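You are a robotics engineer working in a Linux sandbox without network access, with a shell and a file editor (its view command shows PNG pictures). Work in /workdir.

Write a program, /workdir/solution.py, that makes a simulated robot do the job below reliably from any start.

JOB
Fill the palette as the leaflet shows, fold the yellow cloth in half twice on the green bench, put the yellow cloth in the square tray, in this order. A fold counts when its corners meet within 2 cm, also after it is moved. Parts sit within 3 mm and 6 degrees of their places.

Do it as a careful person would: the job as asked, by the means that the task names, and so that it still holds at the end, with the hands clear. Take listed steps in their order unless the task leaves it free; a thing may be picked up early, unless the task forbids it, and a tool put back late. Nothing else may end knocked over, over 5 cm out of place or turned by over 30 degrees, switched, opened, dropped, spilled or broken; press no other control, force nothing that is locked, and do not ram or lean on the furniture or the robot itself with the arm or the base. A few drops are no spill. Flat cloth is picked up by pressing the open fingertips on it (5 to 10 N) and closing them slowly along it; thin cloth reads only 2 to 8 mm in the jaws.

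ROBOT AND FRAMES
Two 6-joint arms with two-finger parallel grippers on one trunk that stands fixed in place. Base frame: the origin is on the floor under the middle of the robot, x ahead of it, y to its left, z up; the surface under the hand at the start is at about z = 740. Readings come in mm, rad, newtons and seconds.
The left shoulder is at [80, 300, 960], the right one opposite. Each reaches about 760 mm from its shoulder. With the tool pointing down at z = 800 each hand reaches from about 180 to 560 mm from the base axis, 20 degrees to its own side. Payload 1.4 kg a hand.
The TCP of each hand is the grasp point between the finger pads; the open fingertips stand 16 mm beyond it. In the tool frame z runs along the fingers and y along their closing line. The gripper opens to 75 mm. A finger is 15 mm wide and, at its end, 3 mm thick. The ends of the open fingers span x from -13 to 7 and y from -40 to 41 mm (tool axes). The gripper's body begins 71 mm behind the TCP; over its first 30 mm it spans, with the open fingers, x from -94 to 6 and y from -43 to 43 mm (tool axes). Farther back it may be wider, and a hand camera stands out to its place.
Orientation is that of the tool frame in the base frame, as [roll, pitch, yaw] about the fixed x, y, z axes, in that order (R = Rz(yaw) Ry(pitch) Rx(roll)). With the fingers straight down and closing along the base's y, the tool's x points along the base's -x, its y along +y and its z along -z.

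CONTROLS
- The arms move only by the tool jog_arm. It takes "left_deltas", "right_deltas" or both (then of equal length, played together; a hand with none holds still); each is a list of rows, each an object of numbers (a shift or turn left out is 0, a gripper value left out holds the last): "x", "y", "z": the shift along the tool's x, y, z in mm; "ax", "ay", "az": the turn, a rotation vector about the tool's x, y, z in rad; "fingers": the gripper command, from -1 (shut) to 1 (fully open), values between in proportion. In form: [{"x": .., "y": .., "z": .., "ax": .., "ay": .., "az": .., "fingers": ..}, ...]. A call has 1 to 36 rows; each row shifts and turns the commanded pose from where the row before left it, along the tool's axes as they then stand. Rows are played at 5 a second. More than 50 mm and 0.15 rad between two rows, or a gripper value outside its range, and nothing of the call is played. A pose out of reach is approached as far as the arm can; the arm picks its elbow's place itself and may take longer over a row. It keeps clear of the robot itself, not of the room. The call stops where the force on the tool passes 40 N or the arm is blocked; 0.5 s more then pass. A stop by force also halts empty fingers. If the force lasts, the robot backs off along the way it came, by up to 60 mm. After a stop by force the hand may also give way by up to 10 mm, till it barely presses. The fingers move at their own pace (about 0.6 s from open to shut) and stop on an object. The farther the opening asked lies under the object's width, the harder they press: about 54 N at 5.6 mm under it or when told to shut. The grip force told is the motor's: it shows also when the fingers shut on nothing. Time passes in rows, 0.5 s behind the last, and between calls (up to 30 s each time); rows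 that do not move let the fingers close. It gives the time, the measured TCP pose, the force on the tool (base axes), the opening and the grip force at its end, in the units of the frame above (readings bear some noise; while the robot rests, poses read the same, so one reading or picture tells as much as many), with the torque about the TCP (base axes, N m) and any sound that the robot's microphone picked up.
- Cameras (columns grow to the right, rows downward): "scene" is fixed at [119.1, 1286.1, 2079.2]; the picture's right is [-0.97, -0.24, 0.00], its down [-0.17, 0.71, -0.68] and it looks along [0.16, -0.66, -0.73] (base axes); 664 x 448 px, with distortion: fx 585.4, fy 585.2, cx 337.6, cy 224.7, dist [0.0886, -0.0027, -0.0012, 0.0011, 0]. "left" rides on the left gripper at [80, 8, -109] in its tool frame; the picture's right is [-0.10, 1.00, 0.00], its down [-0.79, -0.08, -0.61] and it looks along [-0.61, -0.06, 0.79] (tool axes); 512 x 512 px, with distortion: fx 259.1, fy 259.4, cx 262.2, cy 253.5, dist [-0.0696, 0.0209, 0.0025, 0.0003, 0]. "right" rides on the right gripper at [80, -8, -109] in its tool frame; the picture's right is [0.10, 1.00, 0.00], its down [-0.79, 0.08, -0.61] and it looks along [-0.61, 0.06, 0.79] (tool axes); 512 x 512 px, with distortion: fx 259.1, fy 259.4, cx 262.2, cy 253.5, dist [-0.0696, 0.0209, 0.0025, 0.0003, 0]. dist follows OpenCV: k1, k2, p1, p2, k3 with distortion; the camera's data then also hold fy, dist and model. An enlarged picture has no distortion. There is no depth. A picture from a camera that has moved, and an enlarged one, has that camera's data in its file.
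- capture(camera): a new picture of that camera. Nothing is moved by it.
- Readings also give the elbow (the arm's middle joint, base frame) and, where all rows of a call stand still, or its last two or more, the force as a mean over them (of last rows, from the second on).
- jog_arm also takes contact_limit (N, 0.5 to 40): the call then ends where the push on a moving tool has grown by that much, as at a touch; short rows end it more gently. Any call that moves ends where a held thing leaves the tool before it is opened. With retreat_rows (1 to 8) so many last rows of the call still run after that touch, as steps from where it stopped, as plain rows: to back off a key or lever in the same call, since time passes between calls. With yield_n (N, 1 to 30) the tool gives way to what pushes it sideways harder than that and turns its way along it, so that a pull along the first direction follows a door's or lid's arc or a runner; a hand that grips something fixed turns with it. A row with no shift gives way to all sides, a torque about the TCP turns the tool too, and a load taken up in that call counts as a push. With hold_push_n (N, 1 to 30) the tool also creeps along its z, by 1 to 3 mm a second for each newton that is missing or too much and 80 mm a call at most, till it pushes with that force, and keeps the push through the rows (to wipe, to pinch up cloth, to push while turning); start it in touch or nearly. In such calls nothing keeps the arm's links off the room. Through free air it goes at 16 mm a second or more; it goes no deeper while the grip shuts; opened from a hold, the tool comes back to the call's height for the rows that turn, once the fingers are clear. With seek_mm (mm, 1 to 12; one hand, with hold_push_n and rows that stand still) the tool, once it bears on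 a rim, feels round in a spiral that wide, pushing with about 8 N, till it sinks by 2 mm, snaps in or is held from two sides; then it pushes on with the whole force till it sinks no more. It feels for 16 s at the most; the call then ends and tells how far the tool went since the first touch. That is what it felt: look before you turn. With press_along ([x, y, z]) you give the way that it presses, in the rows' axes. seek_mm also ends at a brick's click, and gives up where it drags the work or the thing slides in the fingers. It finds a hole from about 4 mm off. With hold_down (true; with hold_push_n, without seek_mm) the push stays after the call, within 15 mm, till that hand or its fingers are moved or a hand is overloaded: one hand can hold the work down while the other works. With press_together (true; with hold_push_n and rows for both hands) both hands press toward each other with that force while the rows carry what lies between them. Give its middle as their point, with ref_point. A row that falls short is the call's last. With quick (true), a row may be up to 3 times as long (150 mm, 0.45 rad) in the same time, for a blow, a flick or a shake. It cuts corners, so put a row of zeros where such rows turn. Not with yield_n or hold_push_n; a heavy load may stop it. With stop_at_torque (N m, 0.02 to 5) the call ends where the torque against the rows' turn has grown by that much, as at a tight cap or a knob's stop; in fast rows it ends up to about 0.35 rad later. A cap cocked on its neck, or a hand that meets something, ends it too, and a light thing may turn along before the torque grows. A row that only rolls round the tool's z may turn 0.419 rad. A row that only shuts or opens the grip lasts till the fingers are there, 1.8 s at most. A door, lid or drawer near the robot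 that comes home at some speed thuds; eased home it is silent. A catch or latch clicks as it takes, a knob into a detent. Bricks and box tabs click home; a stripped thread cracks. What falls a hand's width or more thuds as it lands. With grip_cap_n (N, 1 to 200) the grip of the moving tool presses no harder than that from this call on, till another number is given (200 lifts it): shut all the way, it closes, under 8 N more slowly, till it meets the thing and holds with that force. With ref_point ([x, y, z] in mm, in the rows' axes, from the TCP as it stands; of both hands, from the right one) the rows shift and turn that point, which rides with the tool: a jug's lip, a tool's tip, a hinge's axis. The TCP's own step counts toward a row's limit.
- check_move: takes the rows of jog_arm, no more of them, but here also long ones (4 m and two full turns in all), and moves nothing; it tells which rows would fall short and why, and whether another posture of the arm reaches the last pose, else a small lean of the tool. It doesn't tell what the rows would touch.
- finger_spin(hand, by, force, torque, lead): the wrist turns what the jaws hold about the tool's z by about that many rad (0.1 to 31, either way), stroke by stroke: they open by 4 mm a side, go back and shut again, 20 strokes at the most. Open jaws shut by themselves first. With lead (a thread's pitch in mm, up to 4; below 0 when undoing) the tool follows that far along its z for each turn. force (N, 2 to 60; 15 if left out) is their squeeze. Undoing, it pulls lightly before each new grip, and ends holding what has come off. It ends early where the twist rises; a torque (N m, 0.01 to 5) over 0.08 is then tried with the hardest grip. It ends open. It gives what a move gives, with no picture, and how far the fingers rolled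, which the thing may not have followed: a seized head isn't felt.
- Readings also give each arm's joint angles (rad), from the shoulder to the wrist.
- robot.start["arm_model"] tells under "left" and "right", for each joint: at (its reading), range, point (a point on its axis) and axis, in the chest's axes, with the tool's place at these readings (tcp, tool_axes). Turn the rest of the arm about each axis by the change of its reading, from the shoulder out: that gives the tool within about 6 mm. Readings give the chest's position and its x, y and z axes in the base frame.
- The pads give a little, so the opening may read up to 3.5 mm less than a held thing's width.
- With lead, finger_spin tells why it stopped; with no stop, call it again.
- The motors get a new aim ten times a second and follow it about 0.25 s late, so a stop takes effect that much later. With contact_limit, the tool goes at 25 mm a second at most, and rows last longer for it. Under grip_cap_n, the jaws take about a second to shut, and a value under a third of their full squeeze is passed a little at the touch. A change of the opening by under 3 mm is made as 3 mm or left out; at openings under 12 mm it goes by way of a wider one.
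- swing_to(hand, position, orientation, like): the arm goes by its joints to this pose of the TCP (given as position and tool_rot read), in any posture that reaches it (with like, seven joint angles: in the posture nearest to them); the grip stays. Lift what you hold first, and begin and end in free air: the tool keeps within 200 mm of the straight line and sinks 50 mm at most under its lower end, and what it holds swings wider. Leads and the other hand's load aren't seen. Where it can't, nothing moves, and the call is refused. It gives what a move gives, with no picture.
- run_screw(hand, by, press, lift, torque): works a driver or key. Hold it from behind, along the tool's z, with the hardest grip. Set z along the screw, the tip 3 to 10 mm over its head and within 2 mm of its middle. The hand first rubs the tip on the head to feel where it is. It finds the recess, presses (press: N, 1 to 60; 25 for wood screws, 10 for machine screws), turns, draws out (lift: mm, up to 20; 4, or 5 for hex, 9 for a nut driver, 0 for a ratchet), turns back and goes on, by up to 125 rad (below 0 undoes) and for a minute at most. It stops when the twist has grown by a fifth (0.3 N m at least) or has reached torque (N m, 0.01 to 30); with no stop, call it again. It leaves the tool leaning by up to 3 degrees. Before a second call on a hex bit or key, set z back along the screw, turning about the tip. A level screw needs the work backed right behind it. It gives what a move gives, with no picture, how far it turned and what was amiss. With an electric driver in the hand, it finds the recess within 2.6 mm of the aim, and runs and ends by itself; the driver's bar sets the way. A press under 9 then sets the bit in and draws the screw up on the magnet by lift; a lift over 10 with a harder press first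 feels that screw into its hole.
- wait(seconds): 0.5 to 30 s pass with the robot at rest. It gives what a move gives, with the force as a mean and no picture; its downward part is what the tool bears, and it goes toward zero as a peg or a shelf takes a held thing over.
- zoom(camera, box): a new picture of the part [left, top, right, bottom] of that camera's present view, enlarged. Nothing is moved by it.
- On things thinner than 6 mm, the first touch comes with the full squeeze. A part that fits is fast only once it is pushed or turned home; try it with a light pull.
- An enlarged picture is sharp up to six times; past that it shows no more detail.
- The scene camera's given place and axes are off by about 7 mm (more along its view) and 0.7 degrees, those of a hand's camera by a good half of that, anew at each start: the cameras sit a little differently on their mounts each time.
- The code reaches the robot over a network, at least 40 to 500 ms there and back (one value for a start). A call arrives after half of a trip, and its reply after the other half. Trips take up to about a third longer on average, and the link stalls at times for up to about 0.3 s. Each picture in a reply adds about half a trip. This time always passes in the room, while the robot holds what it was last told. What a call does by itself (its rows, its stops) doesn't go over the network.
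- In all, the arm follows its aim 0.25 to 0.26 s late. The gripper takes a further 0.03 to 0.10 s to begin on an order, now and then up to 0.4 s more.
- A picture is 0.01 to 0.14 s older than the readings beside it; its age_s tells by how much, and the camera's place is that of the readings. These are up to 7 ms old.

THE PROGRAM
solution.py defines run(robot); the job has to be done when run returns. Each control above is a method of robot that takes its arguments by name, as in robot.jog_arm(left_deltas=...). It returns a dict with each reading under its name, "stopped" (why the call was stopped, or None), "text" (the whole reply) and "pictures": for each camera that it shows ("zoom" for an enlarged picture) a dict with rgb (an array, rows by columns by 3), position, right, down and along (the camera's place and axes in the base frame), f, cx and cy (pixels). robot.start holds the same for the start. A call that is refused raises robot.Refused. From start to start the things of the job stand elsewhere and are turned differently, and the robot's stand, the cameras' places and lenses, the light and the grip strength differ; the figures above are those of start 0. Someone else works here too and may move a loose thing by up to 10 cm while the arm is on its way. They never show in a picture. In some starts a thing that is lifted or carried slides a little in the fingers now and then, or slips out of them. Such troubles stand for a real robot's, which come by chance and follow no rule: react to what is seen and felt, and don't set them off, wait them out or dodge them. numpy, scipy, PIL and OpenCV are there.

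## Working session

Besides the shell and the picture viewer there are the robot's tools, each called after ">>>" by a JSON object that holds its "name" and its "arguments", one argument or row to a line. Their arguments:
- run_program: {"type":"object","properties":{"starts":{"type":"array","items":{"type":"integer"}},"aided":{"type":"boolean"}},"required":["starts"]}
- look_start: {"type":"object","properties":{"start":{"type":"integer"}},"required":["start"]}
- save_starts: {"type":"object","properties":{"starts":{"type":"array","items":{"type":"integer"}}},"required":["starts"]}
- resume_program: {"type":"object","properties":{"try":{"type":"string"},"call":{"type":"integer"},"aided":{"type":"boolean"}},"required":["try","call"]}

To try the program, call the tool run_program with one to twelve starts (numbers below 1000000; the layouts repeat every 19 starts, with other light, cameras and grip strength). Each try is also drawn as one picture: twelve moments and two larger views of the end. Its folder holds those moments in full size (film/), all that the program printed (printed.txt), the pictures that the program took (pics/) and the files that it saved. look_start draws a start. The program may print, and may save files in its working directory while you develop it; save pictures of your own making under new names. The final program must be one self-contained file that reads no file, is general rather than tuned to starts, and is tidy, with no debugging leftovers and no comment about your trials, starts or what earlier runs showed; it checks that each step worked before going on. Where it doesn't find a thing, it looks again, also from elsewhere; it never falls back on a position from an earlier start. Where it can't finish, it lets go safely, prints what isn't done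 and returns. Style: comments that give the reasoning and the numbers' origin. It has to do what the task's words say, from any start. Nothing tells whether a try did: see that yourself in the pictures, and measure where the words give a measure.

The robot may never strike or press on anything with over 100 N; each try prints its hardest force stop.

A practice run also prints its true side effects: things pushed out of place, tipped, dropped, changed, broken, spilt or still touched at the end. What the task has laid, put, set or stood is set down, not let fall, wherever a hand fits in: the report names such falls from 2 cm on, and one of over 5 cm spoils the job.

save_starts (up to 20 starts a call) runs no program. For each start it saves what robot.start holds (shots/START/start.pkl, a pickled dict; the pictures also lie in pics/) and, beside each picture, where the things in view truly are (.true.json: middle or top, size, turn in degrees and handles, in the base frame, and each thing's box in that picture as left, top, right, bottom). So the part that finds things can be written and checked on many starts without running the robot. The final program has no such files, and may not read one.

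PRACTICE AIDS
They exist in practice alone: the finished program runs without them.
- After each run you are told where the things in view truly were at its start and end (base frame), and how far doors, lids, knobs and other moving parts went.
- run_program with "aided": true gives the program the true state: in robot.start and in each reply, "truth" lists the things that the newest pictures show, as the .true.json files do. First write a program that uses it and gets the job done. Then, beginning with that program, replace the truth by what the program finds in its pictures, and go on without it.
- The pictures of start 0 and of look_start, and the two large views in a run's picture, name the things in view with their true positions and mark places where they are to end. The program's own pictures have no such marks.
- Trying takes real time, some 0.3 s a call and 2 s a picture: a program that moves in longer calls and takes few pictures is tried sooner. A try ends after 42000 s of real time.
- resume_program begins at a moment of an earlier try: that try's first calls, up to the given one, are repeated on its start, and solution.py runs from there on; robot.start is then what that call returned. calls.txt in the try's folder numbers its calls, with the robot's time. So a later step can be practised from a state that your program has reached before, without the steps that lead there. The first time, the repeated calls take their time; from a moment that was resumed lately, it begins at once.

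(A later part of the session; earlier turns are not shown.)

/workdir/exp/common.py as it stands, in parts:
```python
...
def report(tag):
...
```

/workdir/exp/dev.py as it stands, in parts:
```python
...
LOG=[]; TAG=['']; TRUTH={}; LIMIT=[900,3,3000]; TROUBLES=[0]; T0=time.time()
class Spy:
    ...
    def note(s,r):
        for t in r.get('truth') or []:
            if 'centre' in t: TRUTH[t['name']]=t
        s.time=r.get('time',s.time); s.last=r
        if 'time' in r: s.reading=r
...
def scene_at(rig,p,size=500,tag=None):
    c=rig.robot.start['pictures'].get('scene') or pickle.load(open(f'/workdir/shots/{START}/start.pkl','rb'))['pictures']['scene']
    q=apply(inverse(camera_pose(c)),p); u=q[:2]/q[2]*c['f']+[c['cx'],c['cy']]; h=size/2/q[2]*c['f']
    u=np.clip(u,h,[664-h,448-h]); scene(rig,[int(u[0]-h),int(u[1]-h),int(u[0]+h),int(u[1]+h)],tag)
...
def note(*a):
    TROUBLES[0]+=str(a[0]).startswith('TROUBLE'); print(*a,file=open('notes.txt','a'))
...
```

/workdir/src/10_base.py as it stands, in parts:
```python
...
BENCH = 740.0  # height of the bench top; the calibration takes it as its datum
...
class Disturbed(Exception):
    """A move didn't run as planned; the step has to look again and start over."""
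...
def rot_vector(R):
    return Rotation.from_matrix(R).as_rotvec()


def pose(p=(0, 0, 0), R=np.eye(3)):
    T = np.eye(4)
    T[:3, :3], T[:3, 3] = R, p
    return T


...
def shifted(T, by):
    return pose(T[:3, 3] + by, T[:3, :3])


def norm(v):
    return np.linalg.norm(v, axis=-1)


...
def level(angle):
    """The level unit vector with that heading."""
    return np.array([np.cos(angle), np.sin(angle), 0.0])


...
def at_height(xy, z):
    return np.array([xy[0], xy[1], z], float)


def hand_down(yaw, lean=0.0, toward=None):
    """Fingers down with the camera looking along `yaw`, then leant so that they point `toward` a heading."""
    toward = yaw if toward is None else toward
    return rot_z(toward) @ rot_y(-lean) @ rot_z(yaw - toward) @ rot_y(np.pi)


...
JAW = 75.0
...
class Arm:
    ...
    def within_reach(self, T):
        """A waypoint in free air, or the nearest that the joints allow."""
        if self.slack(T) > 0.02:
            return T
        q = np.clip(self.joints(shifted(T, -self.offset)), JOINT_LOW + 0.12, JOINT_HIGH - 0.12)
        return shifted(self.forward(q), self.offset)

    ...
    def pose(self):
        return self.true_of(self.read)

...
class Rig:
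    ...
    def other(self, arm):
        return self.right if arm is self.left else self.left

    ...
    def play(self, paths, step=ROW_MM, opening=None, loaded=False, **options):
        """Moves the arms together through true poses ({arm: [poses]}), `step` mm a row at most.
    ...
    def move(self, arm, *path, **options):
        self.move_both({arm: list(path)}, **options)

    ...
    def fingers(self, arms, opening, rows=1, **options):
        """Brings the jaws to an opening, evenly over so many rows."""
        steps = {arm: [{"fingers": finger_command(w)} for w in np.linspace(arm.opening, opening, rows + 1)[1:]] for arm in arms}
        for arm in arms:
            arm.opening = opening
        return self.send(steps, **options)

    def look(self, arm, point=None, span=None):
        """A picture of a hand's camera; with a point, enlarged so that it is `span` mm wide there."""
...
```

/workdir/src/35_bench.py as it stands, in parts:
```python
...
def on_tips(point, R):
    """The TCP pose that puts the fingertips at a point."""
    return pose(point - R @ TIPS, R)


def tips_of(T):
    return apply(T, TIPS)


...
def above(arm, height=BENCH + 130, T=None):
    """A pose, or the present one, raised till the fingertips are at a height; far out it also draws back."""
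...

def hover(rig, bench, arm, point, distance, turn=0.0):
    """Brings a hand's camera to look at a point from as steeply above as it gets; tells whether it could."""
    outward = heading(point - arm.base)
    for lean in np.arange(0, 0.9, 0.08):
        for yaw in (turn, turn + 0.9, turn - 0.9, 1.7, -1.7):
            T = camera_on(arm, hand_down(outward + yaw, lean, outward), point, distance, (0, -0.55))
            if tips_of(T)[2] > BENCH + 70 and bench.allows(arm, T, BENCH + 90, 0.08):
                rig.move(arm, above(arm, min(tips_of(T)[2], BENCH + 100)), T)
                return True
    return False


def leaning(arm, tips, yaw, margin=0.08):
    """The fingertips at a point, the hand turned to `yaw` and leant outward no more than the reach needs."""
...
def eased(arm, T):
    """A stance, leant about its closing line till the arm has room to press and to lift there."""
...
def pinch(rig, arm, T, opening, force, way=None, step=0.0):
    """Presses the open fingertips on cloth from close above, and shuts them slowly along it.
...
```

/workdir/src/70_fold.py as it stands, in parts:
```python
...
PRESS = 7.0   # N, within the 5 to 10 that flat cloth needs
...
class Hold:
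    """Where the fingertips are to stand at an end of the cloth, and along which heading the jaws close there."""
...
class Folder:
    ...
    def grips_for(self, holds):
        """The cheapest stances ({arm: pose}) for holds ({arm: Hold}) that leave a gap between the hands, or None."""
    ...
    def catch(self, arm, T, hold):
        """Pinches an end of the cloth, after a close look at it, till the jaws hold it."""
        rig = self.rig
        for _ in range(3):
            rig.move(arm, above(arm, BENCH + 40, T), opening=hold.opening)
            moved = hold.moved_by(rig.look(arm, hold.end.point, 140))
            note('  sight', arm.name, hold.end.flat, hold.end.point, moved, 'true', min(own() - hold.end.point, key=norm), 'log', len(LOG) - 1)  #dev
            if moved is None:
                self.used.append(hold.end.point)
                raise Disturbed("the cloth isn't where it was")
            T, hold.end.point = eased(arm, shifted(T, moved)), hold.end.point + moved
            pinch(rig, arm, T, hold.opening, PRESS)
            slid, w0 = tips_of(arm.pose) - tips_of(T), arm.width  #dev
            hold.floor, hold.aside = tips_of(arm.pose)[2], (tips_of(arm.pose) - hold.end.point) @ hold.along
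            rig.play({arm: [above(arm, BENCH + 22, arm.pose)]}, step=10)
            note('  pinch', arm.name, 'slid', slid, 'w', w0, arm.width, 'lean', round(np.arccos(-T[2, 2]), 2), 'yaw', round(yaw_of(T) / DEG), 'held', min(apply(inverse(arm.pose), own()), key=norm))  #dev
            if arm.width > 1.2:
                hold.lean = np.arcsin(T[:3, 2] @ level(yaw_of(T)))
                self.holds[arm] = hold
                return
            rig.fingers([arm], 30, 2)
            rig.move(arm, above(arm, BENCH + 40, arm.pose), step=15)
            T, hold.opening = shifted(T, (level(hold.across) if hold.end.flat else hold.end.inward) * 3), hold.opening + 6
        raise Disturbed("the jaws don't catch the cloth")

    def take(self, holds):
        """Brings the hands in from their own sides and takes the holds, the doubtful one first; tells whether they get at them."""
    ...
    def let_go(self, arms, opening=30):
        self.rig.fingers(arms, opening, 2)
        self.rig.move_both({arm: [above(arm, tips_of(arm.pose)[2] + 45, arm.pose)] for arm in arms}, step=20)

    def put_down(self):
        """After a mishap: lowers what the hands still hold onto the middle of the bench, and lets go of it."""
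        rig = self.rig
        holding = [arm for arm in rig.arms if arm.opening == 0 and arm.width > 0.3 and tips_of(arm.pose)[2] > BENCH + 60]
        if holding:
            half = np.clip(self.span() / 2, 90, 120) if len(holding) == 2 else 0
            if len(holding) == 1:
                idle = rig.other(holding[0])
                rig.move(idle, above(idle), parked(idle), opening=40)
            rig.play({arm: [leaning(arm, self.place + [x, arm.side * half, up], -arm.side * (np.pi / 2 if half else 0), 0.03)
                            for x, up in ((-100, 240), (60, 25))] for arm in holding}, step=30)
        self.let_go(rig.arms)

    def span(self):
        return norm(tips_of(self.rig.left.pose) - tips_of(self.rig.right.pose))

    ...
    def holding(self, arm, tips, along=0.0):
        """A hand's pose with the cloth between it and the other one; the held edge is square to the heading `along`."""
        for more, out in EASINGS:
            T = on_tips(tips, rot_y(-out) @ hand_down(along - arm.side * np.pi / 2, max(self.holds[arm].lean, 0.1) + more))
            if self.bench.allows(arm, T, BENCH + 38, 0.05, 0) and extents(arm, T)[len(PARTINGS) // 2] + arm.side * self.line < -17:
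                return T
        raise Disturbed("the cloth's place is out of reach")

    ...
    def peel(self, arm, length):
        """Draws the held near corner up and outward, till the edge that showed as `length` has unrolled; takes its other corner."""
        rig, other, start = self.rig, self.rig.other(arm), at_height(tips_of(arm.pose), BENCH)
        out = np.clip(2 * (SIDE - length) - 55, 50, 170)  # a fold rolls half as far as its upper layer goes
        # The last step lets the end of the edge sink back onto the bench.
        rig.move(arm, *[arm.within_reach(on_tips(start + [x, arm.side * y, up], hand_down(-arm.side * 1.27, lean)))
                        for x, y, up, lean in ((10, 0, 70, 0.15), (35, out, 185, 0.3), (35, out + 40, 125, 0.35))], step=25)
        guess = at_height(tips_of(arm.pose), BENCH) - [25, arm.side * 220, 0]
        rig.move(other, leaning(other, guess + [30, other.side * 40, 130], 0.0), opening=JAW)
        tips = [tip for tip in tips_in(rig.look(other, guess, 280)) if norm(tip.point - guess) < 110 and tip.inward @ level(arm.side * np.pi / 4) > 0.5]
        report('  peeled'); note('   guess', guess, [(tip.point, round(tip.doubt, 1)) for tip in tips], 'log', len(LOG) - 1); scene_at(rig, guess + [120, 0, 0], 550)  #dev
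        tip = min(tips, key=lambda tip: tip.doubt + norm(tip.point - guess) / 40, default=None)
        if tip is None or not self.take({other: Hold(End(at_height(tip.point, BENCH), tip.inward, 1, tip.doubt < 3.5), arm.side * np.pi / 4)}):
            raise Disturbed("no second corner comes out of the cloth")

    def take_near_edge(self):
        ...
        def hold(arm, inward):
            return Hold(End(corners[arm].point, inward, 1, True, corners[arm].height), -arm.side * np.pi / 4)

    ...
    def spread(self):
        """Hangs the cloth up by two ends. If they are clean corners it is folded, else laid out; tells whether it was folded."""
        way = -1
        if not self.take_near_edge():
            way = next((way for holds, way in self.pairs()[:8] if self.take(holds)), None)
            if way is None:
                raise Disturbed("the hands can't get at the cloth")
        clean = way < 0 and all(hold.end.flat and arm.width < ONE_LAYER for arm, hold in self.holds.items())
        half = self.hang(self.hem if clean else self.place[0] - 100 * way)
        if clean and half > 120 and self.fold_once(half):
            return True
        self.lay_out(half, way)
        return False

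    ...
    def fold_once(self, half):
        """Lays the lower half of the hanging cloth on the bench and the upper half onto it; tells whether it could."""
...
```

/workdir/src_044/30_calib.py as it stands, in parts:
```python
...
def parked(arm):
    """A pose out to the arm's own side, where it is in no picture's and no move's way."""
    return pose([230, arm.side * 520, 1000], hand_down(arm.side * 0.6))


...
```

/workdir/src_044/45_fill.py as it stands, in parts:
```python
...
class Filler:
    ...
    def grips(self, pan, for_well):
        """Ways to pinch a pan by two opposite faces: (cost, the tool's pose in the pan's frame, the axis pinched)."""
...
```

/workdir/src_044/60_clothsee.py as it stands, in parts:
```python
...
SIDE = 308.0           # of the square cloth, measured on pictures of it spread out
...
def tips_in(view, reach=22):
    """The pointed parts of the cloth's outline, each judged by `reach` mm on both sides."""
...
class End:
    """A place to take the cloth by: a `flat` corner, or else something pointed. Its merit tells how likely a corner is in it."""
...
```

```bash
cd /workdir && for s in 3 0 16 17; do echo == $s; grep -h -B3 -A3 TROUBLE runs/044_start$s/notes.txt | cut -c1-230; tail -12 runs/044_start$s/printed.txt | cut -c1-200; done; cat exp/dev.py
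```

```text
== 3
  pinch left slid [7.8 0.2 3.4] w 8.4 1.9 lean 0.0 yaw -90 held [18.4 -2.9 14.8]
  sight right True [ 245.1 -131.9  740. ] [-7.2 13.8  0. ] true [-9.1 12.9  1. ] log 57
  call 268 jog_arm None [('right hand out of reach, approached as far as the arm can', 'row 2 (row 2: the arm would meet the other arm; short by 3.0 mm and 0.0 rad)')]
TROUBLE the hand fell short [('spread', 2065), ('take_near_edge', 2051), ('take', 1946), ('catch', 1923), ('pinch', 940), ('move', 311), ('move_both', 308)]
  call 270 jog_arm None [('left hand out of reach, approached as far as the arm can', 'row 1 (row 1: the arm would meet the other arm; short by 13.0 mm and 0.0 rad)')]
rounds 2 fold1 [17, 27] call 165 583
EXC Disturbed('the hand fell short') [('main', 2477), ('spread_and_fold', 2468), ('put_down', 1964), ('let_go', 1951), ('move_both', 308)]
real 1016 380.9
== 0
  pinch left slid [8.5 0.6 2.9] w 2.4 2.4 lean 0.0 yaw -94 held [15.6  3.8 -3.8]
  sight right True [ 235.7 -124.7  740. ] [-4.2 14.4  0. ] true [-4.7 11.7  1. ] log 57
  call 285 jog_arm None [('right hand out of reach, approached as far as the arm can', 'row 2 (row 2: the arm would meet the other arm; short by 16.0 mm and 0.0 rad)')]
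TROUBLE the hand fell short [('spread', 2065), ('take_near_edge', 2051), ('take', 1946), ('catch', 1923), ('pinch', 940), ('move', 311), ('move_both', 308)]
SEEN [[554, 181, 743], [541, -133, 749], [231, -113, 741], [245, 182, 751]] d [296 309 311 314 432 437] 0.98 752.0
  area 1.02 True [316.9 317.6 316.9 317.6] call 299 log 62 t 379.9
     [245.9 181.5] h -0 doubt 1.0 true 1
--
  pinch left slid [7.6 0.8 2.9] w 2.4 2.4 lean 0.0 yaw -93 held [24.3  5.9 -4.9]
  sight right True [ 229.6 -115.8  740. ] [-5.4 10.8  0. ] true [-4.6  7.8  1. ] log 63
  call 314 jog_arm None [('right hand out of reach, approached as far as the arm can', 'row 2 (row 2: the arm would meet the other arm; short by 10.0 mm and 0.0 rad)')]
TROUBLE the hand fell short [('spread', 2065), ('take_near_edge', 2051), ('take', 1946), ('catch', 1923), ('pinch', 940), ('move', 311), ('move_both', 308)]
  call 316 jog_arm None [('left hand out of reach, approached as far as the arm can', 'row 1 (row 1: the arm would meet the other arm; short by 10.0 mm and 0.0 rad)')]
rounds 2 fold1 [12, 22] call 181 514
EXC Disturbed('the hand fell short') [('main', 2477), ('spread_and_fold', 2468), ('put_down', 1964), ('let_go', 1951), ('move_both', 308)]
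real 1031 407.1
== 16
rounds 4 fold1 [7, 12] call 312 1353
fold2 145 True call 390 1647
real 1647 647.8
== 17
  pinch right slid [8.6 1.  1.4] w 2.4 2.4 lean 0.0 yaw 85 held [24.1  7.6 16.3]
  peeled [[279, -76, 741], [343, -231, 858], [526, -190, 741], [518, 85, 771]] d [204 221 272 277 290 372] 0.5 887.0
   guess [335.2   4.  740. ] [(array([278.9, -79.2, 741.5]), np.float64(0.1))] log 23
TROUBLE no second corner comes out of the cloth [('spread', 2065), ('take_near_edge', 2057), ('peel', 2036)]
SEEN [[304, 82, 741], [469, 54, 773], [307, -91, 750], [551, 69, 742]] d [ 89 170 173 219 247 292] 0.33 787.0
  area 0.33 True [183.9 241.8 183.9 241.8] call 123 log 29 t 167.1
     [305.7  80.9] h -3 doubt 0.3 true 2
rounds 4 fold1 [12, 18] call 235 857
EXC Disturbed("the cloth isn't where it was") [('main', 2484), ('fold_again', 2263), ('scoop', 2223), ('sight_rim', 2215), ('meet', 2210)]
real 923 334.9


# ---- dev helpers
import pickle,time,os,traceback
np.set_printoptions(precision=1,suppress=True,linewidth=200)
LOG=[]; TAG=['']; TRUTH={}; LIMIT=[900,3,3000]; TROUBLES=[0]; T0=time.time()
class Spy:
    def __init__(s,robot): s.r=robot; s.start=robot.start; s.Refused=robot.Refused; s.time=robot.start.get('time',0); s.note(robot.start); s.last=robot.start
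    def note(s,r):
        for t in r.get('truth') or []:
            if 'centre' in t: TRUTH[t['name']]=t
        s.time=r.get('time',s.time); s.last=r
        if 'time' in r: s.reading=r
    def __getattr__(s,n):
        f=getattr(s.r,n)
        def g(**k):
            s.calls=s.__dict__.get('calls',0)+1
            if s.time-s.start.get('time',0)>LIMIT[0] or time.time()-T0>LIMIT[2]: raise KeyboardInterrupt('watchdog time')
            if TROUBLES[0]>LIMIT[1]: raise KeyboardInterrupt('watchdog troubles')
            r=f(**k); s.note(r)
            if 'time' in r and 'yellow cloth' in TRUTH: print(s.calls,TAG[0],r['time'],r['left_position'],r['right_position'],r['left_gripper_width'],r['right_gripper_width'],r['left_ft_force'][2],r['right_ft_force'][2],TRUTH['yellow cloth']['own_corners'],file=open('trace.txt','a'))
            odd=[x for x in r if len(x)>22 and 'joint' not in x and 'times' not in x]
            if odd or r.get('stopped'): note('  call',s.calls,n,r.get('stopped'),[(x,r[x]) for x in odd])
            return r
        return g
_look=Rig.look
def look(self,arm,*a):
    v=_look(self,arm,*a)
    LOG.append(dict(cam=arm.name,tag=TAG[0],pic=dict(rgb=v.rgb,f=v.focal[0],fy=v.focal[1],cx=v.centre[0],cy=v.centre[1],dist=v.dist),read=v.read,width=v.width,errors=arm.errors.copy(),given=arm.given_mount,wb=arm.white_balance,
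        truth={k:dict(t) for k,t in TRUTH.items()},time=self.robot.time,call=self.robot.__dict__.get('calls',0),poses={a.name:a.pose for a in self.arms},widths={a.name:a.width for a in self.arms}))
    v.index=len(LOG)-1
    return v
Rig.look=look
class Jpg:
    def __init__(s,a): s.b=cv2.imencode('.jpg',np.ascontiguousarray(a),[cv2.IMWRITE_JPEG_QUALITY,96,cv2.IMWRITE_JPEG_SAMPLING_FACTOR,cv2.IMWRITE_JPEG_SAMPLING_FACTOR_444])[1]
    def __reduce__(s): return cv2.imdecode,(s.b,1)
def save(**k): pickle.dump([dict(l,pic=dict(l['pic'],rgb=Jpg(l['pic']['rgb']))) for l in LOG],open('log.pkl','wb')); pickle.dump(k,open('state.pkl','wb'))
def true_pose(name):
    t=TRUTH[name]; return pose(t['centre'],rot_z(t['yaw']*DEG))
START=int(os.path.basename(os.getcwd()).split('start')[-1].split('_')[0]) if 'start' in os.path.basename(os.getcwd()) else -1
def setup(robot,fresh=False):
    "rig with the calibration cached for this start"
    robot=Spy(robot); f=f'/workdir/cal/{START}.pkl'
    if os.path.exists(f) and not fresh:
        c=pickle.load(open(f,'rb'))
        if 'left' not in robot.start.get('pictures',{}) or 'right' not in robot.start['pictures']:
            robot.start=dict(robot.wait(seconds=.5)); robot.start['pictures']={n:dict(p,rgb=np.zeros((512,512,3),'u1')) for n,p in c['pics'].items()}
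        rig=Rig(robot)
        for a in rig.arms: a.given_mount=c[a.name]['given']; a.set_errors(c[a.name]['errors']); a.white_balance=c[a.name]['wb']
        return rig,c['pal']
    rig=Rig(robot); TAG[0]='cal'; pal=calibrate(rig)
    pics={n:{k:v for k,v in robot.start['pictures'][n].items() if k!='rgb'} for n in ('left','right')}
    c={a.name:dict(given=a.given_mount,errors=a.errors,wb=a.white_balance) for a in rig.arms}|dict(pal=pal,pics=pics)
    pickle.dump(c,open('cal.pkl','wb'))
    try: pickle.dump(c,open(f,'wb'))
    except Exception as e: print('cannot cache',e)
    return rig,pal
def scene(rig,box=None,tag=None):
    p=(rig.robot.capture(camera='scene')['pictures']['scene'] if box is None else rig.robot.zoom(camera='scene',box=box)['pictures']['zoom'])
    LOG.append(dict(cam='scene',tag=tag or TAG[0],pic=p,truth={k:dict(t) for k,t in TRUTH.items()},time=rig.robot.time,call=rig.robot.calls))
def scene_at(rig,p,size=500,tag=None):
    c=rig.robot.start['pictures'].get('scene') or pickle.load(open(f'/workdir/shots/{START}/start.pkl','rb'))['pictures']['scene']
    q=apply(inverse(camera_pose(c)),p); u=q[:2]/q[2]*c['f']+[c['cx'],c['cy']]; h=size/2/q[2]*c['f']
    u=np.clip(u,h,[664-h,448-h]); scene(rig,[int(u[0]-h),int(u[1]-h),int(u[0]+h),int(u[1]+h)],tag)
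def own(): return np.array(TRUTH['yellow cloth']['own_corners'])
def run(robot):
    t0=time.time(); rig=None
    try:
        rig,pal=setup(robot); main(rig,pal)
    except (Exception,KeyboardInterrupt) as e:
        tb=traceback.extract_tb(e.__traceback__); print('EXC',repr(e)[:150],[(f.name,f.lineno) for f in tb][1:])
    finally:
        save(**STATE); print('real',round(time.time()-t0),rig and rig.robot.time)
STATE={}
def note(*a):
    TROUBLES[0]+=str(a[0]).startswith('TROUBLE'); print(*a,file=open('notes.txt','a'))
def pan_errs(pans):
    o=[]
    for p in pans:
        tn=min([k for k in TRUTH if 'paint' in k],key=lambda k:norm(p.middle-TRUTH[k]['centre'])); u=TRUTH[tn]
        o.append(f"{p.hue}/{tn.split()[0]} {p.middle-u['centre']} {np.arccos(p.pose[2,2])/DEG:.0f}/{u['tilt']} {p.shade:.2f}")
    return o
```

```bash
cd /workdir && cat src/60_clothsee.py src/50_tray.py
```

```text
# ------------------------------------------------------------------ seeing the cloth

SIDE = 308.0           # of the square cloth, measured on pictures of it spread out
CLOTH_TOP = BENCH + 1.5


class Tip:
    """A point of the cloth's outline in one picture, as it would lie if it were flat on the bench."""

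    def __init__(self, view, one, other):
        """`one` and `other` are the outline's points on its two sides, from the tip outward."""
        lines = []
        for side in (one[3:], other[3:]):
            middle = side.mean(0)
            along = np.linalg.svd(side - middle)[2][0]
            lines.append((middle, along * np.sign(along @ (side[-1] - side[0]))))
        (a, self.first), (b, self.second) = lines
        meet = a + self.first * np.linalg.lstsq(np.column_stack([self.first, -self.second]), b - a, rcond=None)[0][0]
        self.blunt = norm(meet - one[0])
        self.bent = max(np.std(np.cross(side - middle, along)[:, 2]) for side, (middle, along) in zip((one[3:], other[3:]), lines))
        self.point = meet if self.blunt < 3 else one[0]
        self.inward = unit(self.first + self.second)
        self.angle = np.arccos(np.clip(self.first @ self.second, -1, 1))
        self.view = view
        # A real corner that lies flat is square, straight to 0.25 mm and sharp to 1.5 mm; the end of a fold is rounder.
        self.doubt = (abs(self.angle - np.pi / 2) / (35 * DEG) + max(0, self.bent - 0.25) / 0.5 + max(0, self.blunt - 1.5) / 1.5)


def tips_in(view, reach=22):
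    """The pointed parts of the cloth's outline, each judged by `reach` mm on both sides."""
    yellow = cv2.morphologyEx(materials(view)[2].astype(np.uint8), cv2.MORPH_OPEN, np.ones((2, 2), np.uint8))
    clear = cv2.erode(view.clear_of_hand().astype(np.uint8), np.ones((5, 5), np.uint8), borderValue=0)
    tips = []
    for contour in cv2.findContours(yellow, cv2.RETR_EXTERNAL, cv2.CHAIN_APPROX_NONE)[0]:
        if cv2.contourArea(contour) < 1000:
            continue
        pixels = ndimage.gaussian_filter1d(contour[:, 0].astype(float), 1.0, axis=0, mode="wrap")
        points = view.on_plane(pixels, CLOTH_TOP)
        run = np.r_[0, np.cumsum(norm(np.diff(points, axis=0)))]
        steps = np.arange(0, run[-1], 1.0)
        free = np.interp(steps, run, sample(clear, pixels)) > 0.99
        points = np.column_stack([np.interp(steps, run, column) for column in points.T])
        sense = np.sign(np.cross(points, np.roll(points, -1, axis=0))[:, 2].sum())
        turn = 0
        for span in (reach // 3, reach):
            back, ahead = points - np.roll(points, span, axis=0), np.roll(points, -span, axis=0) - points
            turn = turn + sense * np.arctan2(np.cross(back, ahead)[:, 2], (back * ahead).sum(1)) / 2
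        peaks = (turn == ndimage.maximum_filter1d(turn, reach, mode="wrap")) & (turn > 45 * DEG)
        for index in np.flatnonzero(peaks & ndimage.minimum_filter1d(free, reach + 1, mode="wrap")):
            sides = [(index + way * np.arange(reach)) % len(points) for way in (-1, 1)]
            tips.append(Tip(view, *(points[side[free[side]]] for side in sides)))
    return tips


def crossing(sightings):
    """Where the rays (view, point on the bench) meet, and by how much they miss that place."""
    across = [np.eye(3) - np.outer(ray, ray) for ray in (unit(point - view.pose[:3, 3]) for view, point in sightings)]
    points = [point for _, point in sightings]
    lowest = 0.003 * np.outer(UP, UP)  # a lone ray ends on the bench
    meet = np.linalg.solve(sum(across) + lowest, sum(A @ point for A, point in zip(across, points)) + lowest @ points[0])
    return meet, max(norm(A @ (meet - point)) for A, point in zip(across, points))


class Corner:
    """Where the rays to some tips meet, and how doubtful it is that a real corner lies flat there."""

    def __init__(self, tips):
        self.point, self.miss = crossing([(tip.view, tip.point) for tip in tips])
        self.height = self.point[2] - CLOTH_TOP
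        self.inward = unit(sum(tip.inward for tip in tips))
        lone = len({tip.view.arm for tip in tips}) == 1
        self.doubt = np.median([tip.doubt for tip in tips]) + max(0, self.height - 6) / 15 + 0.7 * lone
        self.point[2] = BENCH


class End:
    """A place to take the cloth by: a `flat` corner, or else something pointed. Its merit tells how likely a corner is in it."""

    def __init__(self, point, inward, merit, flat=False, height=0.0):
        self.point, self.inward, self.merit, self.flat, self.height = point, inward, merit, flat, max(height, 0)


class Cloth:
    """The cloth as pictures from several places show it."""

    grid = Grid((100, -600), (800, 600), 2.0)

    def __init__(self, views):
        grid = self.grid
        yellow, other = np.zeros((2,) + grid.shape)
        for view in views:
            mask = ndimage.binary_fill_holes(materials(view)[2])
            yellow += view.from_above(mask, grid, CLOTH_TOP)
            other += view.from_above(view.clear_of_hand(4) & ~mask, grid, CLOTH_TOP)
        self.mask = ndimage.binary_fill_holes(largest_part(ndimage.binary_opening(yellow > other + 0.4, iterations=2)))
        self.points = grid.points(BENCH)[self.mask]
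        self.area = len(self.points) * grid.cell ** 2
        if self.area < 4000:
            raise Disturbed("the cloth is nowhere to be seen")
        self.middle = self.points.mean(0)
        self.whole = (yellow + other)[ndimage.binary_dilation(self.mask, iterations=2)].min() > 0.3
        to_cloth = depth_inside(~self.mask, grid.cell)
        tips = sorted((tip for view in views for tip in tips_in(view) if grid.sample(to_cloth, tip.point[None])[0] < 25), key=lambda tip: tip.doubt)
        self.corners = []
        while tips:
            same = [tips.pop(0)]
            for tip in sorted(tips, key=lambda tip: norm(tip.point - same[0].point)):
                joined = Corner(same + [tip])
                if all(tip.view is not each.view for each in same) and tip.inward @ same[0].inward > 0.6 and joined.miss < 5 and -12 < joined.height < 50:
                    same.append(tip)
                    tips.remove(tip)
            if all(norm(Corner(same).point - corner.point) > 12 for corner in self.corners):
                self.corners.append(Corner(same))

    def frame(self):
        """The corners of the smallest rectangle round the cloth: near right, far right, far left, near left."""
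        box = np.array([at_height(xy, BENCH) for xy in cv2.boxPoints(cv2.minAreaRect(self.points[:, :2].astype(np.float32)))])
        return np.array(sorted(box, key=lambda corner: heading(corner - box.mean(0))))

    def lies_as(self, length, width):
        """Whether the outline fills a rectangle of about that size; the round of a fold adds some millimetres."""
        frame = self.frame()
        sides = np.sort(norm(frame[:2] - frame[1:3]))
        return np.abs(sides - [width + 5, length + 5]).max() < 25 and self.area > 0.8 * sides.prod()

    def corner_near(self, point, within):
        return min((corner for corner in self.corners if norm(corner.point - point) < within), key=lambda corner: corner.doubt, default=None)

    def ends(self):
        """Flat corners, the narrow lobes that the corners of a heap roll up into, and what else is pointed."""
        grid, places, ends = self.grid, self.grid.points(BENCH), []
        # A disc of 30 mm radius that is moved about in the outline gets within 13 mm of a square corner.
        core = depth_inside(self.mask, grid.cell) > 30
        beyond = (depth_inside(~core, grid.cell) - 30) * self.mask
        labels, count = ndimage.label(beyond > 4)
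        for cell in ndimage.maximum_position(beyond, labels, range(1, count + 1)):
            if beyond[cell] > 15 and core.any():
                point = places[cell]
                last = places[(labels == labels[cell]) & (beyond > beyond[cell] - 15)].mean(0)
                inward = unit(min(places[core], key=lambda place: norm(place - last)) - last)
                ends.append(End(last + inward * ((point - last) @ inward), inward, min(beyond[cell], 45) / 30))
        for corner in self.corners:
            wedge = corner.point + 55 * np.array([level(heading(corner.inward) + turn) for turn in (-0.5, 0, 0.5)])
            flat = corner.doubt < 2 and grid.sample(self.mask, wedge).min() > 0.5
            merit = np.interp(corner.doubt, [0.6, 2, 6], [1.5, 0.6, 0.2]) if flat else np.interp(corner.doubt, [2, 6], [0.5, 0.2])
            rivals = [end for end in ends if norm(end.point - corner.point) < 35]
            if all(end.merit < merit for end in rivals):
                ends = [end for end in ends if end not in rivals] + [End(corner.point, corner.inward, merit, flat, corner.height)]
        return ends


def see_cloth(rig, middle):
    """Both hands look down on the cloth, on its near part and on its far part."""
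    draw_back(rig)
    for _ in range(3):
        views = []
        for x in np.clip(middle[0] + np.array([-105, 10]), [255, 300], [400, 470]):
            places = {arm: np.array([x, np.clip(middle[1], -130, 130) + arm.side * 150, 1000]) for arm in rig.arms}
            rig.move_both({arm: [leaning(arm, place, 0.0)] for arm, place in places.items()}, opening=JAW)
            views += [rig.look(arm, middle, 470) for arm in rig.arms]
        cloth = Cloth(views)
        if cloth.whole and norm(cloth.middle - middle) < 110:
            break
        middle = cloth.middle
    return cloth


def yellow_near(view, point, reach):
    """The places level with a point, and within a reach of it, at which a picture shows the nearest piece of cloth."""
    grid, z = Grid(point - reach, point + reach, 0.6), max(point[2], CLOTH_TOP)
    places = grid.points(z)
    distance = norm(places - point)
    yellow = ndimage.binary_opening(view.from_above(materials(view)[2], grid, z) > 0.5, iterations=2) & (distance < reach)
    labels, _ = ndimage.label(yellow)
    return places[yellow & (labels == labels.flat[np.where(yellow, distance, np.inf).argmin()])]


def outermost(view, point, outward, reach, band=np.inf):
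    """The cloth's last point along a direction, near a point and within a band about the line through it; or None."""
    places = yellow_near(view, point, reach)
    places = places[abs((places - point) @ np.cross(UP, outward)) < band]
    if len(places) < 50:
        return None
    along = places @ outward
    last = places[along > along.max() - 0.7].mean(0)
    return last if norm(last - point) < reach - 4 else None


# ------------------------------------------------------------------ the tray

TRAY_HALF, TRAY_WALL = 110.0, 6.0
TRAY_FLOOR, TRAY_TOP = BENCH + 5, BENCH + 30


def find_tray(views):
    """The tray's pose at the height of its floor, turned by less than 45 degrees."""
    def shape(x, y):
        out = np.maximum(abs(x), abs(y)) - TRAY_HALF
        band, around = (out > -18) & (out < 0), (out >= 0) & (out < 18)
        return band / band.sum() - around / around.sum()

    # Upright walls stand where the pictures show wood both at their foot and at their top.
    grid = Bench.grid
    wood, other = np.zeros((2,) + grid.shape)
    for view in views:
        green, wooden, _ = materials(view)
        wood += view.from_above(wooden, grid, TRAY_TOP)
        other += np.maximum(view.from_above(green, grid, BENCH), view.from_above(green, grid, TRAY_TOP))
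    score, T = match_shape(np.clip(wood, 0, 1) * np.clip(1 - other, 0, 1), grid, shape, 185, np.arange(-45, 45, 1.5) * DEG)
    if score < 0.55:
        raise Disturbed("the tray is nowhere to be seen")
    return shifted(T, UP * TRAY_FLOOR)


def slide_tray(rig, bench, tray, goal):
    """Takes the tray by its right wall, and slides it along the bench to another pose: sideways first, then in or out."""
    arm = rig.right
    wall = at_height(apply(tray, [0, TRAY_WALL / 2 - TRAY_HALF, 0]), TRAY_TOP - 14)
    moves = [T @ inverse(tray) for T in (shifted(goal, [tray[0, 3] - goal[0, 3], 0, 0]), goal)]
    ways = [(cost, T) for cost, T in stances(bench, arm, wall, heading(tray[:3, 1]))
            if all(bench.allows(arm, move @ T, BENCH + 25, 0.04) for move in moves)]
    if not ways:
        raise Disturbed("the hand can't get at the tray")
    T = min(ways, key=lambda way: way[0])[1]
    rig.move(arm, above(arm), above(arm, BENCH + 90, T), shifted(T, UP * 30), opening=26)
    rig.settle({arm: shifted(T, UP * 30)}, 2, 2)
    rig.move(arm, T, step=10)
    rig.fingers([arm], 0)
    held = 2 < arm.width < 10
    if held:
        rig.move(arm, *[move @ T for move in moves], step=15)
    rig.fingers([arm], 22)
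    rig.move(arm, shifted(arm.pose, UP * 30), above(arm), step=25)
    if not held:
        raise Disturbed("the jaws didn't close on the tray")
```

```bash
cd /workdir && python3 - <<'E'
import re
p='src/70_fold.py'; s=open(p).read()
s=s.replace('''            T, hold.end.point = eased(arm, shifted(T, moved)), hold.end.point + moved
            pinch(rig, arm, T, hold.opening, PRESS)
''','''            hold.tips, hold.end.point = hold.tips + moved, hold.end.point + moved
            T = (self.grips_for({arm: hold}) or {arm: eased(arm, shifted(T, moved))})[arm]
            if norm(rot_vector(T[:3, :3].T @ arm.pose[:3, :3])) > 0.2:
                rig.move(arm, above(arm, BENCH + 40, T))
            pinch(rig, arm, T, hold.opening, PRESS)
''')
s=s.replace('''            T, hold.opening = shifted(T, (level(hold.across) if hold.end.flat else hold.end.inward) * 3), hold.opening + 6
''','''            hold.tips, hold.opening = hold.tips + (level(hold.across) if hold.end.flat else hold.end.inward) * 3, hold.opening + 6
''')
s=s.replace('''        if holding:
            half = np.clip(self.span() / 2, 90, 120) if len(holding) == 2 else 0
            if len(holding) == 1:
                idle = rig.other(holding[0])
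                rig.move(idle, above(idle), parked(idle), opening=40)
            rig.play({arm: [leaning(arm, self.place + [x, arm.side * half, up], -arm.side * (np.pi / 2 if half else 0), 0.03)
                            for x, up in ((-100, 240), (60, 25))] for arm in holding}, step=30)
        self.let_go(rig.arms)
''','''        if holding:
            half = np.clip(self.span() / 2, 120, 135) if len(holding) == 2 else 0
            if len(holding) == 1:
                rig.fingers([rig.other(holding[0])], 30, 2)
                step_aside(rig, rig.other(holding[0]), 150)
            rig.play({arm: [arm.within_reach(leaning(arm, self.place + [x, arm.side * half, up], -arm.side * (np.pi / 2 if half else 0), 0.03))
                            for x, up in ((-100, 240), (60, 25))] for arm in holding}, step=30)
        rig.fingers(rig.arms, 30, 2)
        for arm in sorted(rig.arms, key=lambda arm: -tips_of(arm.pose)[2]):
            step_aside(rig, arm, 50)
''')
s=s.replace('''        if clean and half > 120 and self.fold_once(half):
''','''        # An edge that falls short of its length has a pleat in one of the grips.
        if clean and half + np.mean([hold.aside for hold in self.holds.values()]) > SIDE / 2 - 10 and self.fold_once(half):
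''')
s=s.replace('''        # The last step lets the end of the edge sink back onto the bench.
        rig.move(arm, *[arm.within_reach(on_tips(start + [x, arm.side * y, up], hand_down(-arm.side * 1.27, lean)))
                        for x, y, up, lean in ((10, 0, 70, 0.15), (35, out, 185, 0.3), (35, out + 40, 125, 0.35))], step=25)
        guess = at_height(tips_of(arm.pose), BENCH) - [25, arm.side * 220, 0]
        rig.move(other, leaning(other, guess + [30, other.side * 40, 130], 0.0), opening=JAW)
        tips = [tip for tip in tips_in(rig.look(other, guess, 280)) if norm(tip.point - guess) < 110 and tip.inward @ level(arm.side * np.pi / 4) > 0.5]
        report('  peeled'); note('   guess', guess, [(tip.point, round(tip.doubt, 1)) for tip in tips], 'log', len(LOG) - 1); scene_at(rig, guess + [120, 0, 0], 550)  #dev
        tip = min(tips, key=lambda tip: tip.doubt + norm(tip.point - guess) / 40, default=None)
        if tip is None or not self.take({other: Hold(End(at_height(tip.point, BENCH), tip.inward, 1, tip.doubt < 3.5), arm.side * np.pi / 4)}):
            raise Disturbed("no second corner comes out of the cloth")
''','''
        def draw(*stations):
            rig.move(arm, *[arm.within_reach(on_tips(start + [x, arm.side * y, up], hand_down(-arm.side * 1.27, lean)))
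                            for x, y, up, lean in stations], step=25)

        draw((10, 0, 70, 0.15))
        for out in (out, out + 45):
            # The last step lets the end of the edge sink back onto the bench.
            draw((35, out, 185, 0.3), (35, out + 40, 115, 0.35))
            guess = at_height(tips_of(arm.pose), BENCH) - [45, arm.side * 200, 0]
            rig.move(other, leaning(other, guess + [50, other.side * 60, 130], 0.0), opening=JAW)
            tips = [tip for tip in tips_in(rig.look(other, guess, 280)) if norm(tip.point - guess) < 110 and tip.inward @ level(arm.side * np.pi / 4) > 0.5]
            report('  peeled'); note('   guess', guess, [(tip.point, round(tip.doubt, 1)) for tip in tips], 'log', len(LOG) - 1); scene_at(rig, guess + [120, 0, 0], 550)  #dev
            tip = min(tips, key=lambda tip: tip.doubt, default=None)
            if tip and tip.doubt < 1.2:
                break
        if tip:
            # The holding hand leans away, to make room for the other one.
            rig.move(arm, arm.within_reach(on_tips(tips_of(arm.pose), hand_down(-arm.side * 1.27, 0.6))), step=25)
        if tip is None or not self.take({other: Hold(End(at_height(tip.point, BENCH), tip.inward, 1, tip.doubt < 1.2), arm.side * np.pi / 4)}):
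            raise Disturbed("no second corner comes out of the cloth")
''')
open(p,'w').write(s)
p='src/35_bench.py'; s=open(p).read()
s=s.replace('''def hover(rig''','''def step_aside(rig, arm, by):
    """After a mishap: lifts a hand off what it is at and takes it toward its own side, as far as it gets."""
    arm.aim = arm.read
    for shift in ([0, arm.side * 8, 45], [0, arm.side * by, 30]):
        rig.play({arm: [arm.within_reach(shifted(arm.pose, shift))]}, step=25)


def hover(rig''')
open(p,'w').write(s)
E
grep -h -A3 "peeled" runs/044_start*/notes.txt | cut -c1-200; grep -n "def hand_is_clear" -A22 src/30_calib.py
```

```text
  peeled [[365, 265, 887], [346, 122, 741], [515, -63, 741], [544, 245, 743]] d [205 231 233 251 309 389] 0.63 887.0
   guess [341.   44.3 740. ] [(array([311.8,  49.9, 741.5]), np.float64(1.8))] log 23
TAKE [('right', True, 1.0, 1, 80)]
  sight right True [311.8  49.9 740. ] [0.  4.8 0. ] true [34.2 72.1  1. ] log 25
--
  peeled [[271, 296, 853], [275, 115, 744], [385, -77, 741], [474, 224, 741]] d [211 221 227 243 314 406] 0.62 887.0
   guess [263.4  47.8 740. ] [] log 37
TROUBLE no second corner comes out of the cloth [('spread', 2065), ('take_near_edge', 2057), ('peel', 2036)]
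SEEN [[473, 92, 750], [343, 53, 742], [386, -78, 741], [338, 175, 749]] d [122 136 138 158 191 258] 0.34 796.0
--
  peeled [[365, 287, 855], [350, 214, 758], [414, 16, 743], [522, 149, 741]] d [122 171 185 209 238 297] 0.36 907.0
   guess [353.4  50.2 740. ] [(array([414. ,  18.8, 741.5]), np.float64(0.1))] log 29
TAKE [('right', True, 1.0, 2, 4)]
  sight right True [414.   18.8 740. ] [ 0.4 -0.4  0. ] true [-0.  -2.8  3. ] log 31
--
  peeled [[279, -76, 741], [343, -231, 858], [526, -190, 741], [518, 85, 771]] d [204 221 272 277 290 372] 0.5 887.0
   guess [335.2   4.  740. ] [(array([278.9, -79.2, 741.5]), np.float64(0.1))] log 23
TROUBLE no second corner comes out of the cloth [('spread', 2065), ('take_near_edge', 2057), ('peel', 2036)]
SEEN [[304, 82, 741], [469, 54, 773], [307, -91, 750], [551, 69, 742]] d [ 89 170 173 219 247 292] 0.33 787.0
--
  peeled [[355, 208, 863], [260, 14, 741], [548, -101, 747], [523, 84, 741]] d [187 242 248 272 310 382] 0.63 880.0
   guess [338.8 -31.6 740. ] [(array([260.1,  16. , 741.5]), np.float64(0.2)), (array([282.5,   2.5, 741.5]), np.float64(3.5)), (array([306.3, -10.9, 741.5]), np.float64(6.9))] log 23
TAKE [('right', True, 1.0, 1, 2)]
  sight right True [260.1  16.  740. ] [-0.6  0.   0. ] true [-0.1 -2.   1. ] log 25
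--
  peeled [[324, 261, 854], [298, 81, 741], [499, -88, 741], [535, 209, 741]] d [214 245 263 269 299 406] 0.58 885.0
   guess [316.3  22.  740. ] [(array([296.2,  77.7, 741.5]), np.float64(0.3))] log 23
TAKE [('right', True, 1.0, 1, 4)]
  sight right True [296.2  77.7 740. ] [  4.7 -10.5   0. ] true [1.8 3.3 1. ] log 25
--
  peeled [[306, 273, 855], [343, 105, 744], [357, -96, 741], [454, 168, 741]] d [128 202 205 214 281 390] 0.45 888.0
   guess [303.7  18.  740. ] [(array([260.9,  29.1, 741.5]), np.float64(1.7))] log 31
TAKE [('right', True, 1.0, 1, 112)]
  sight right True [260.9  29.1 740. ] [0.1 4.3 0. ] true [82.1 75.9  4. ] log 33
106:def hand_is_clear(arm, T, floor, margin=0.08, opening=JAW):
107-    """Whether the arm reaches T with all of the hand above `floor` and clear of the robot's chest plate."""
108-    hand = hand_points(opening)
109-    x, _, z = apply(T, hand).T
110-    # The plate reaches to x = 130. Below z = 850 the robot keeps its hands, as it reads them, beyond x = 159.
111-    if z.min() < floor or np.any((z < 1100) & (x < 140)) or arm.slack(T) < margin:
112-        return False
113-    return not np.any((z < 862) & (apply(arm.read_of(T), hand)[:, 0] < 162))
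114-
115-
116-def camera_on(arm, R, target, distance, ray=(0.0, -0.42)):
117-    """The TCP pose, turned as R, whose camera has `target` at that distance along a ray (x, y at depth 1)."""
118-    return pose(target - R @ apply(arm.mount, unit([*ray, 1]) * distance), R)
119-
120-
121-def calibration_poses(arm, palette, count):
122-    """Poses that see all the palette and, together, tell most about the arm's errors."""
123-    rng = np.random.default_rng(0)
124-    errors, candidates = arm.errors, []
125-    toward_palette = heading(palette[:3, 3] - arm.base)
126-    for _ in range(4000):
127-        R = hand_down(toward_palette + rng.uniform(-1.7, 1.7), rng.uniform(0, 0.9), rng.uniform(-np.pi, np.pi))
128-        T = camera_on(arm, R, palette[:3, 3], rng.uniform(220, 400), (rng.uniform(-0.5, 0.5), rng.uniform(-0.6, -0.35)))
```

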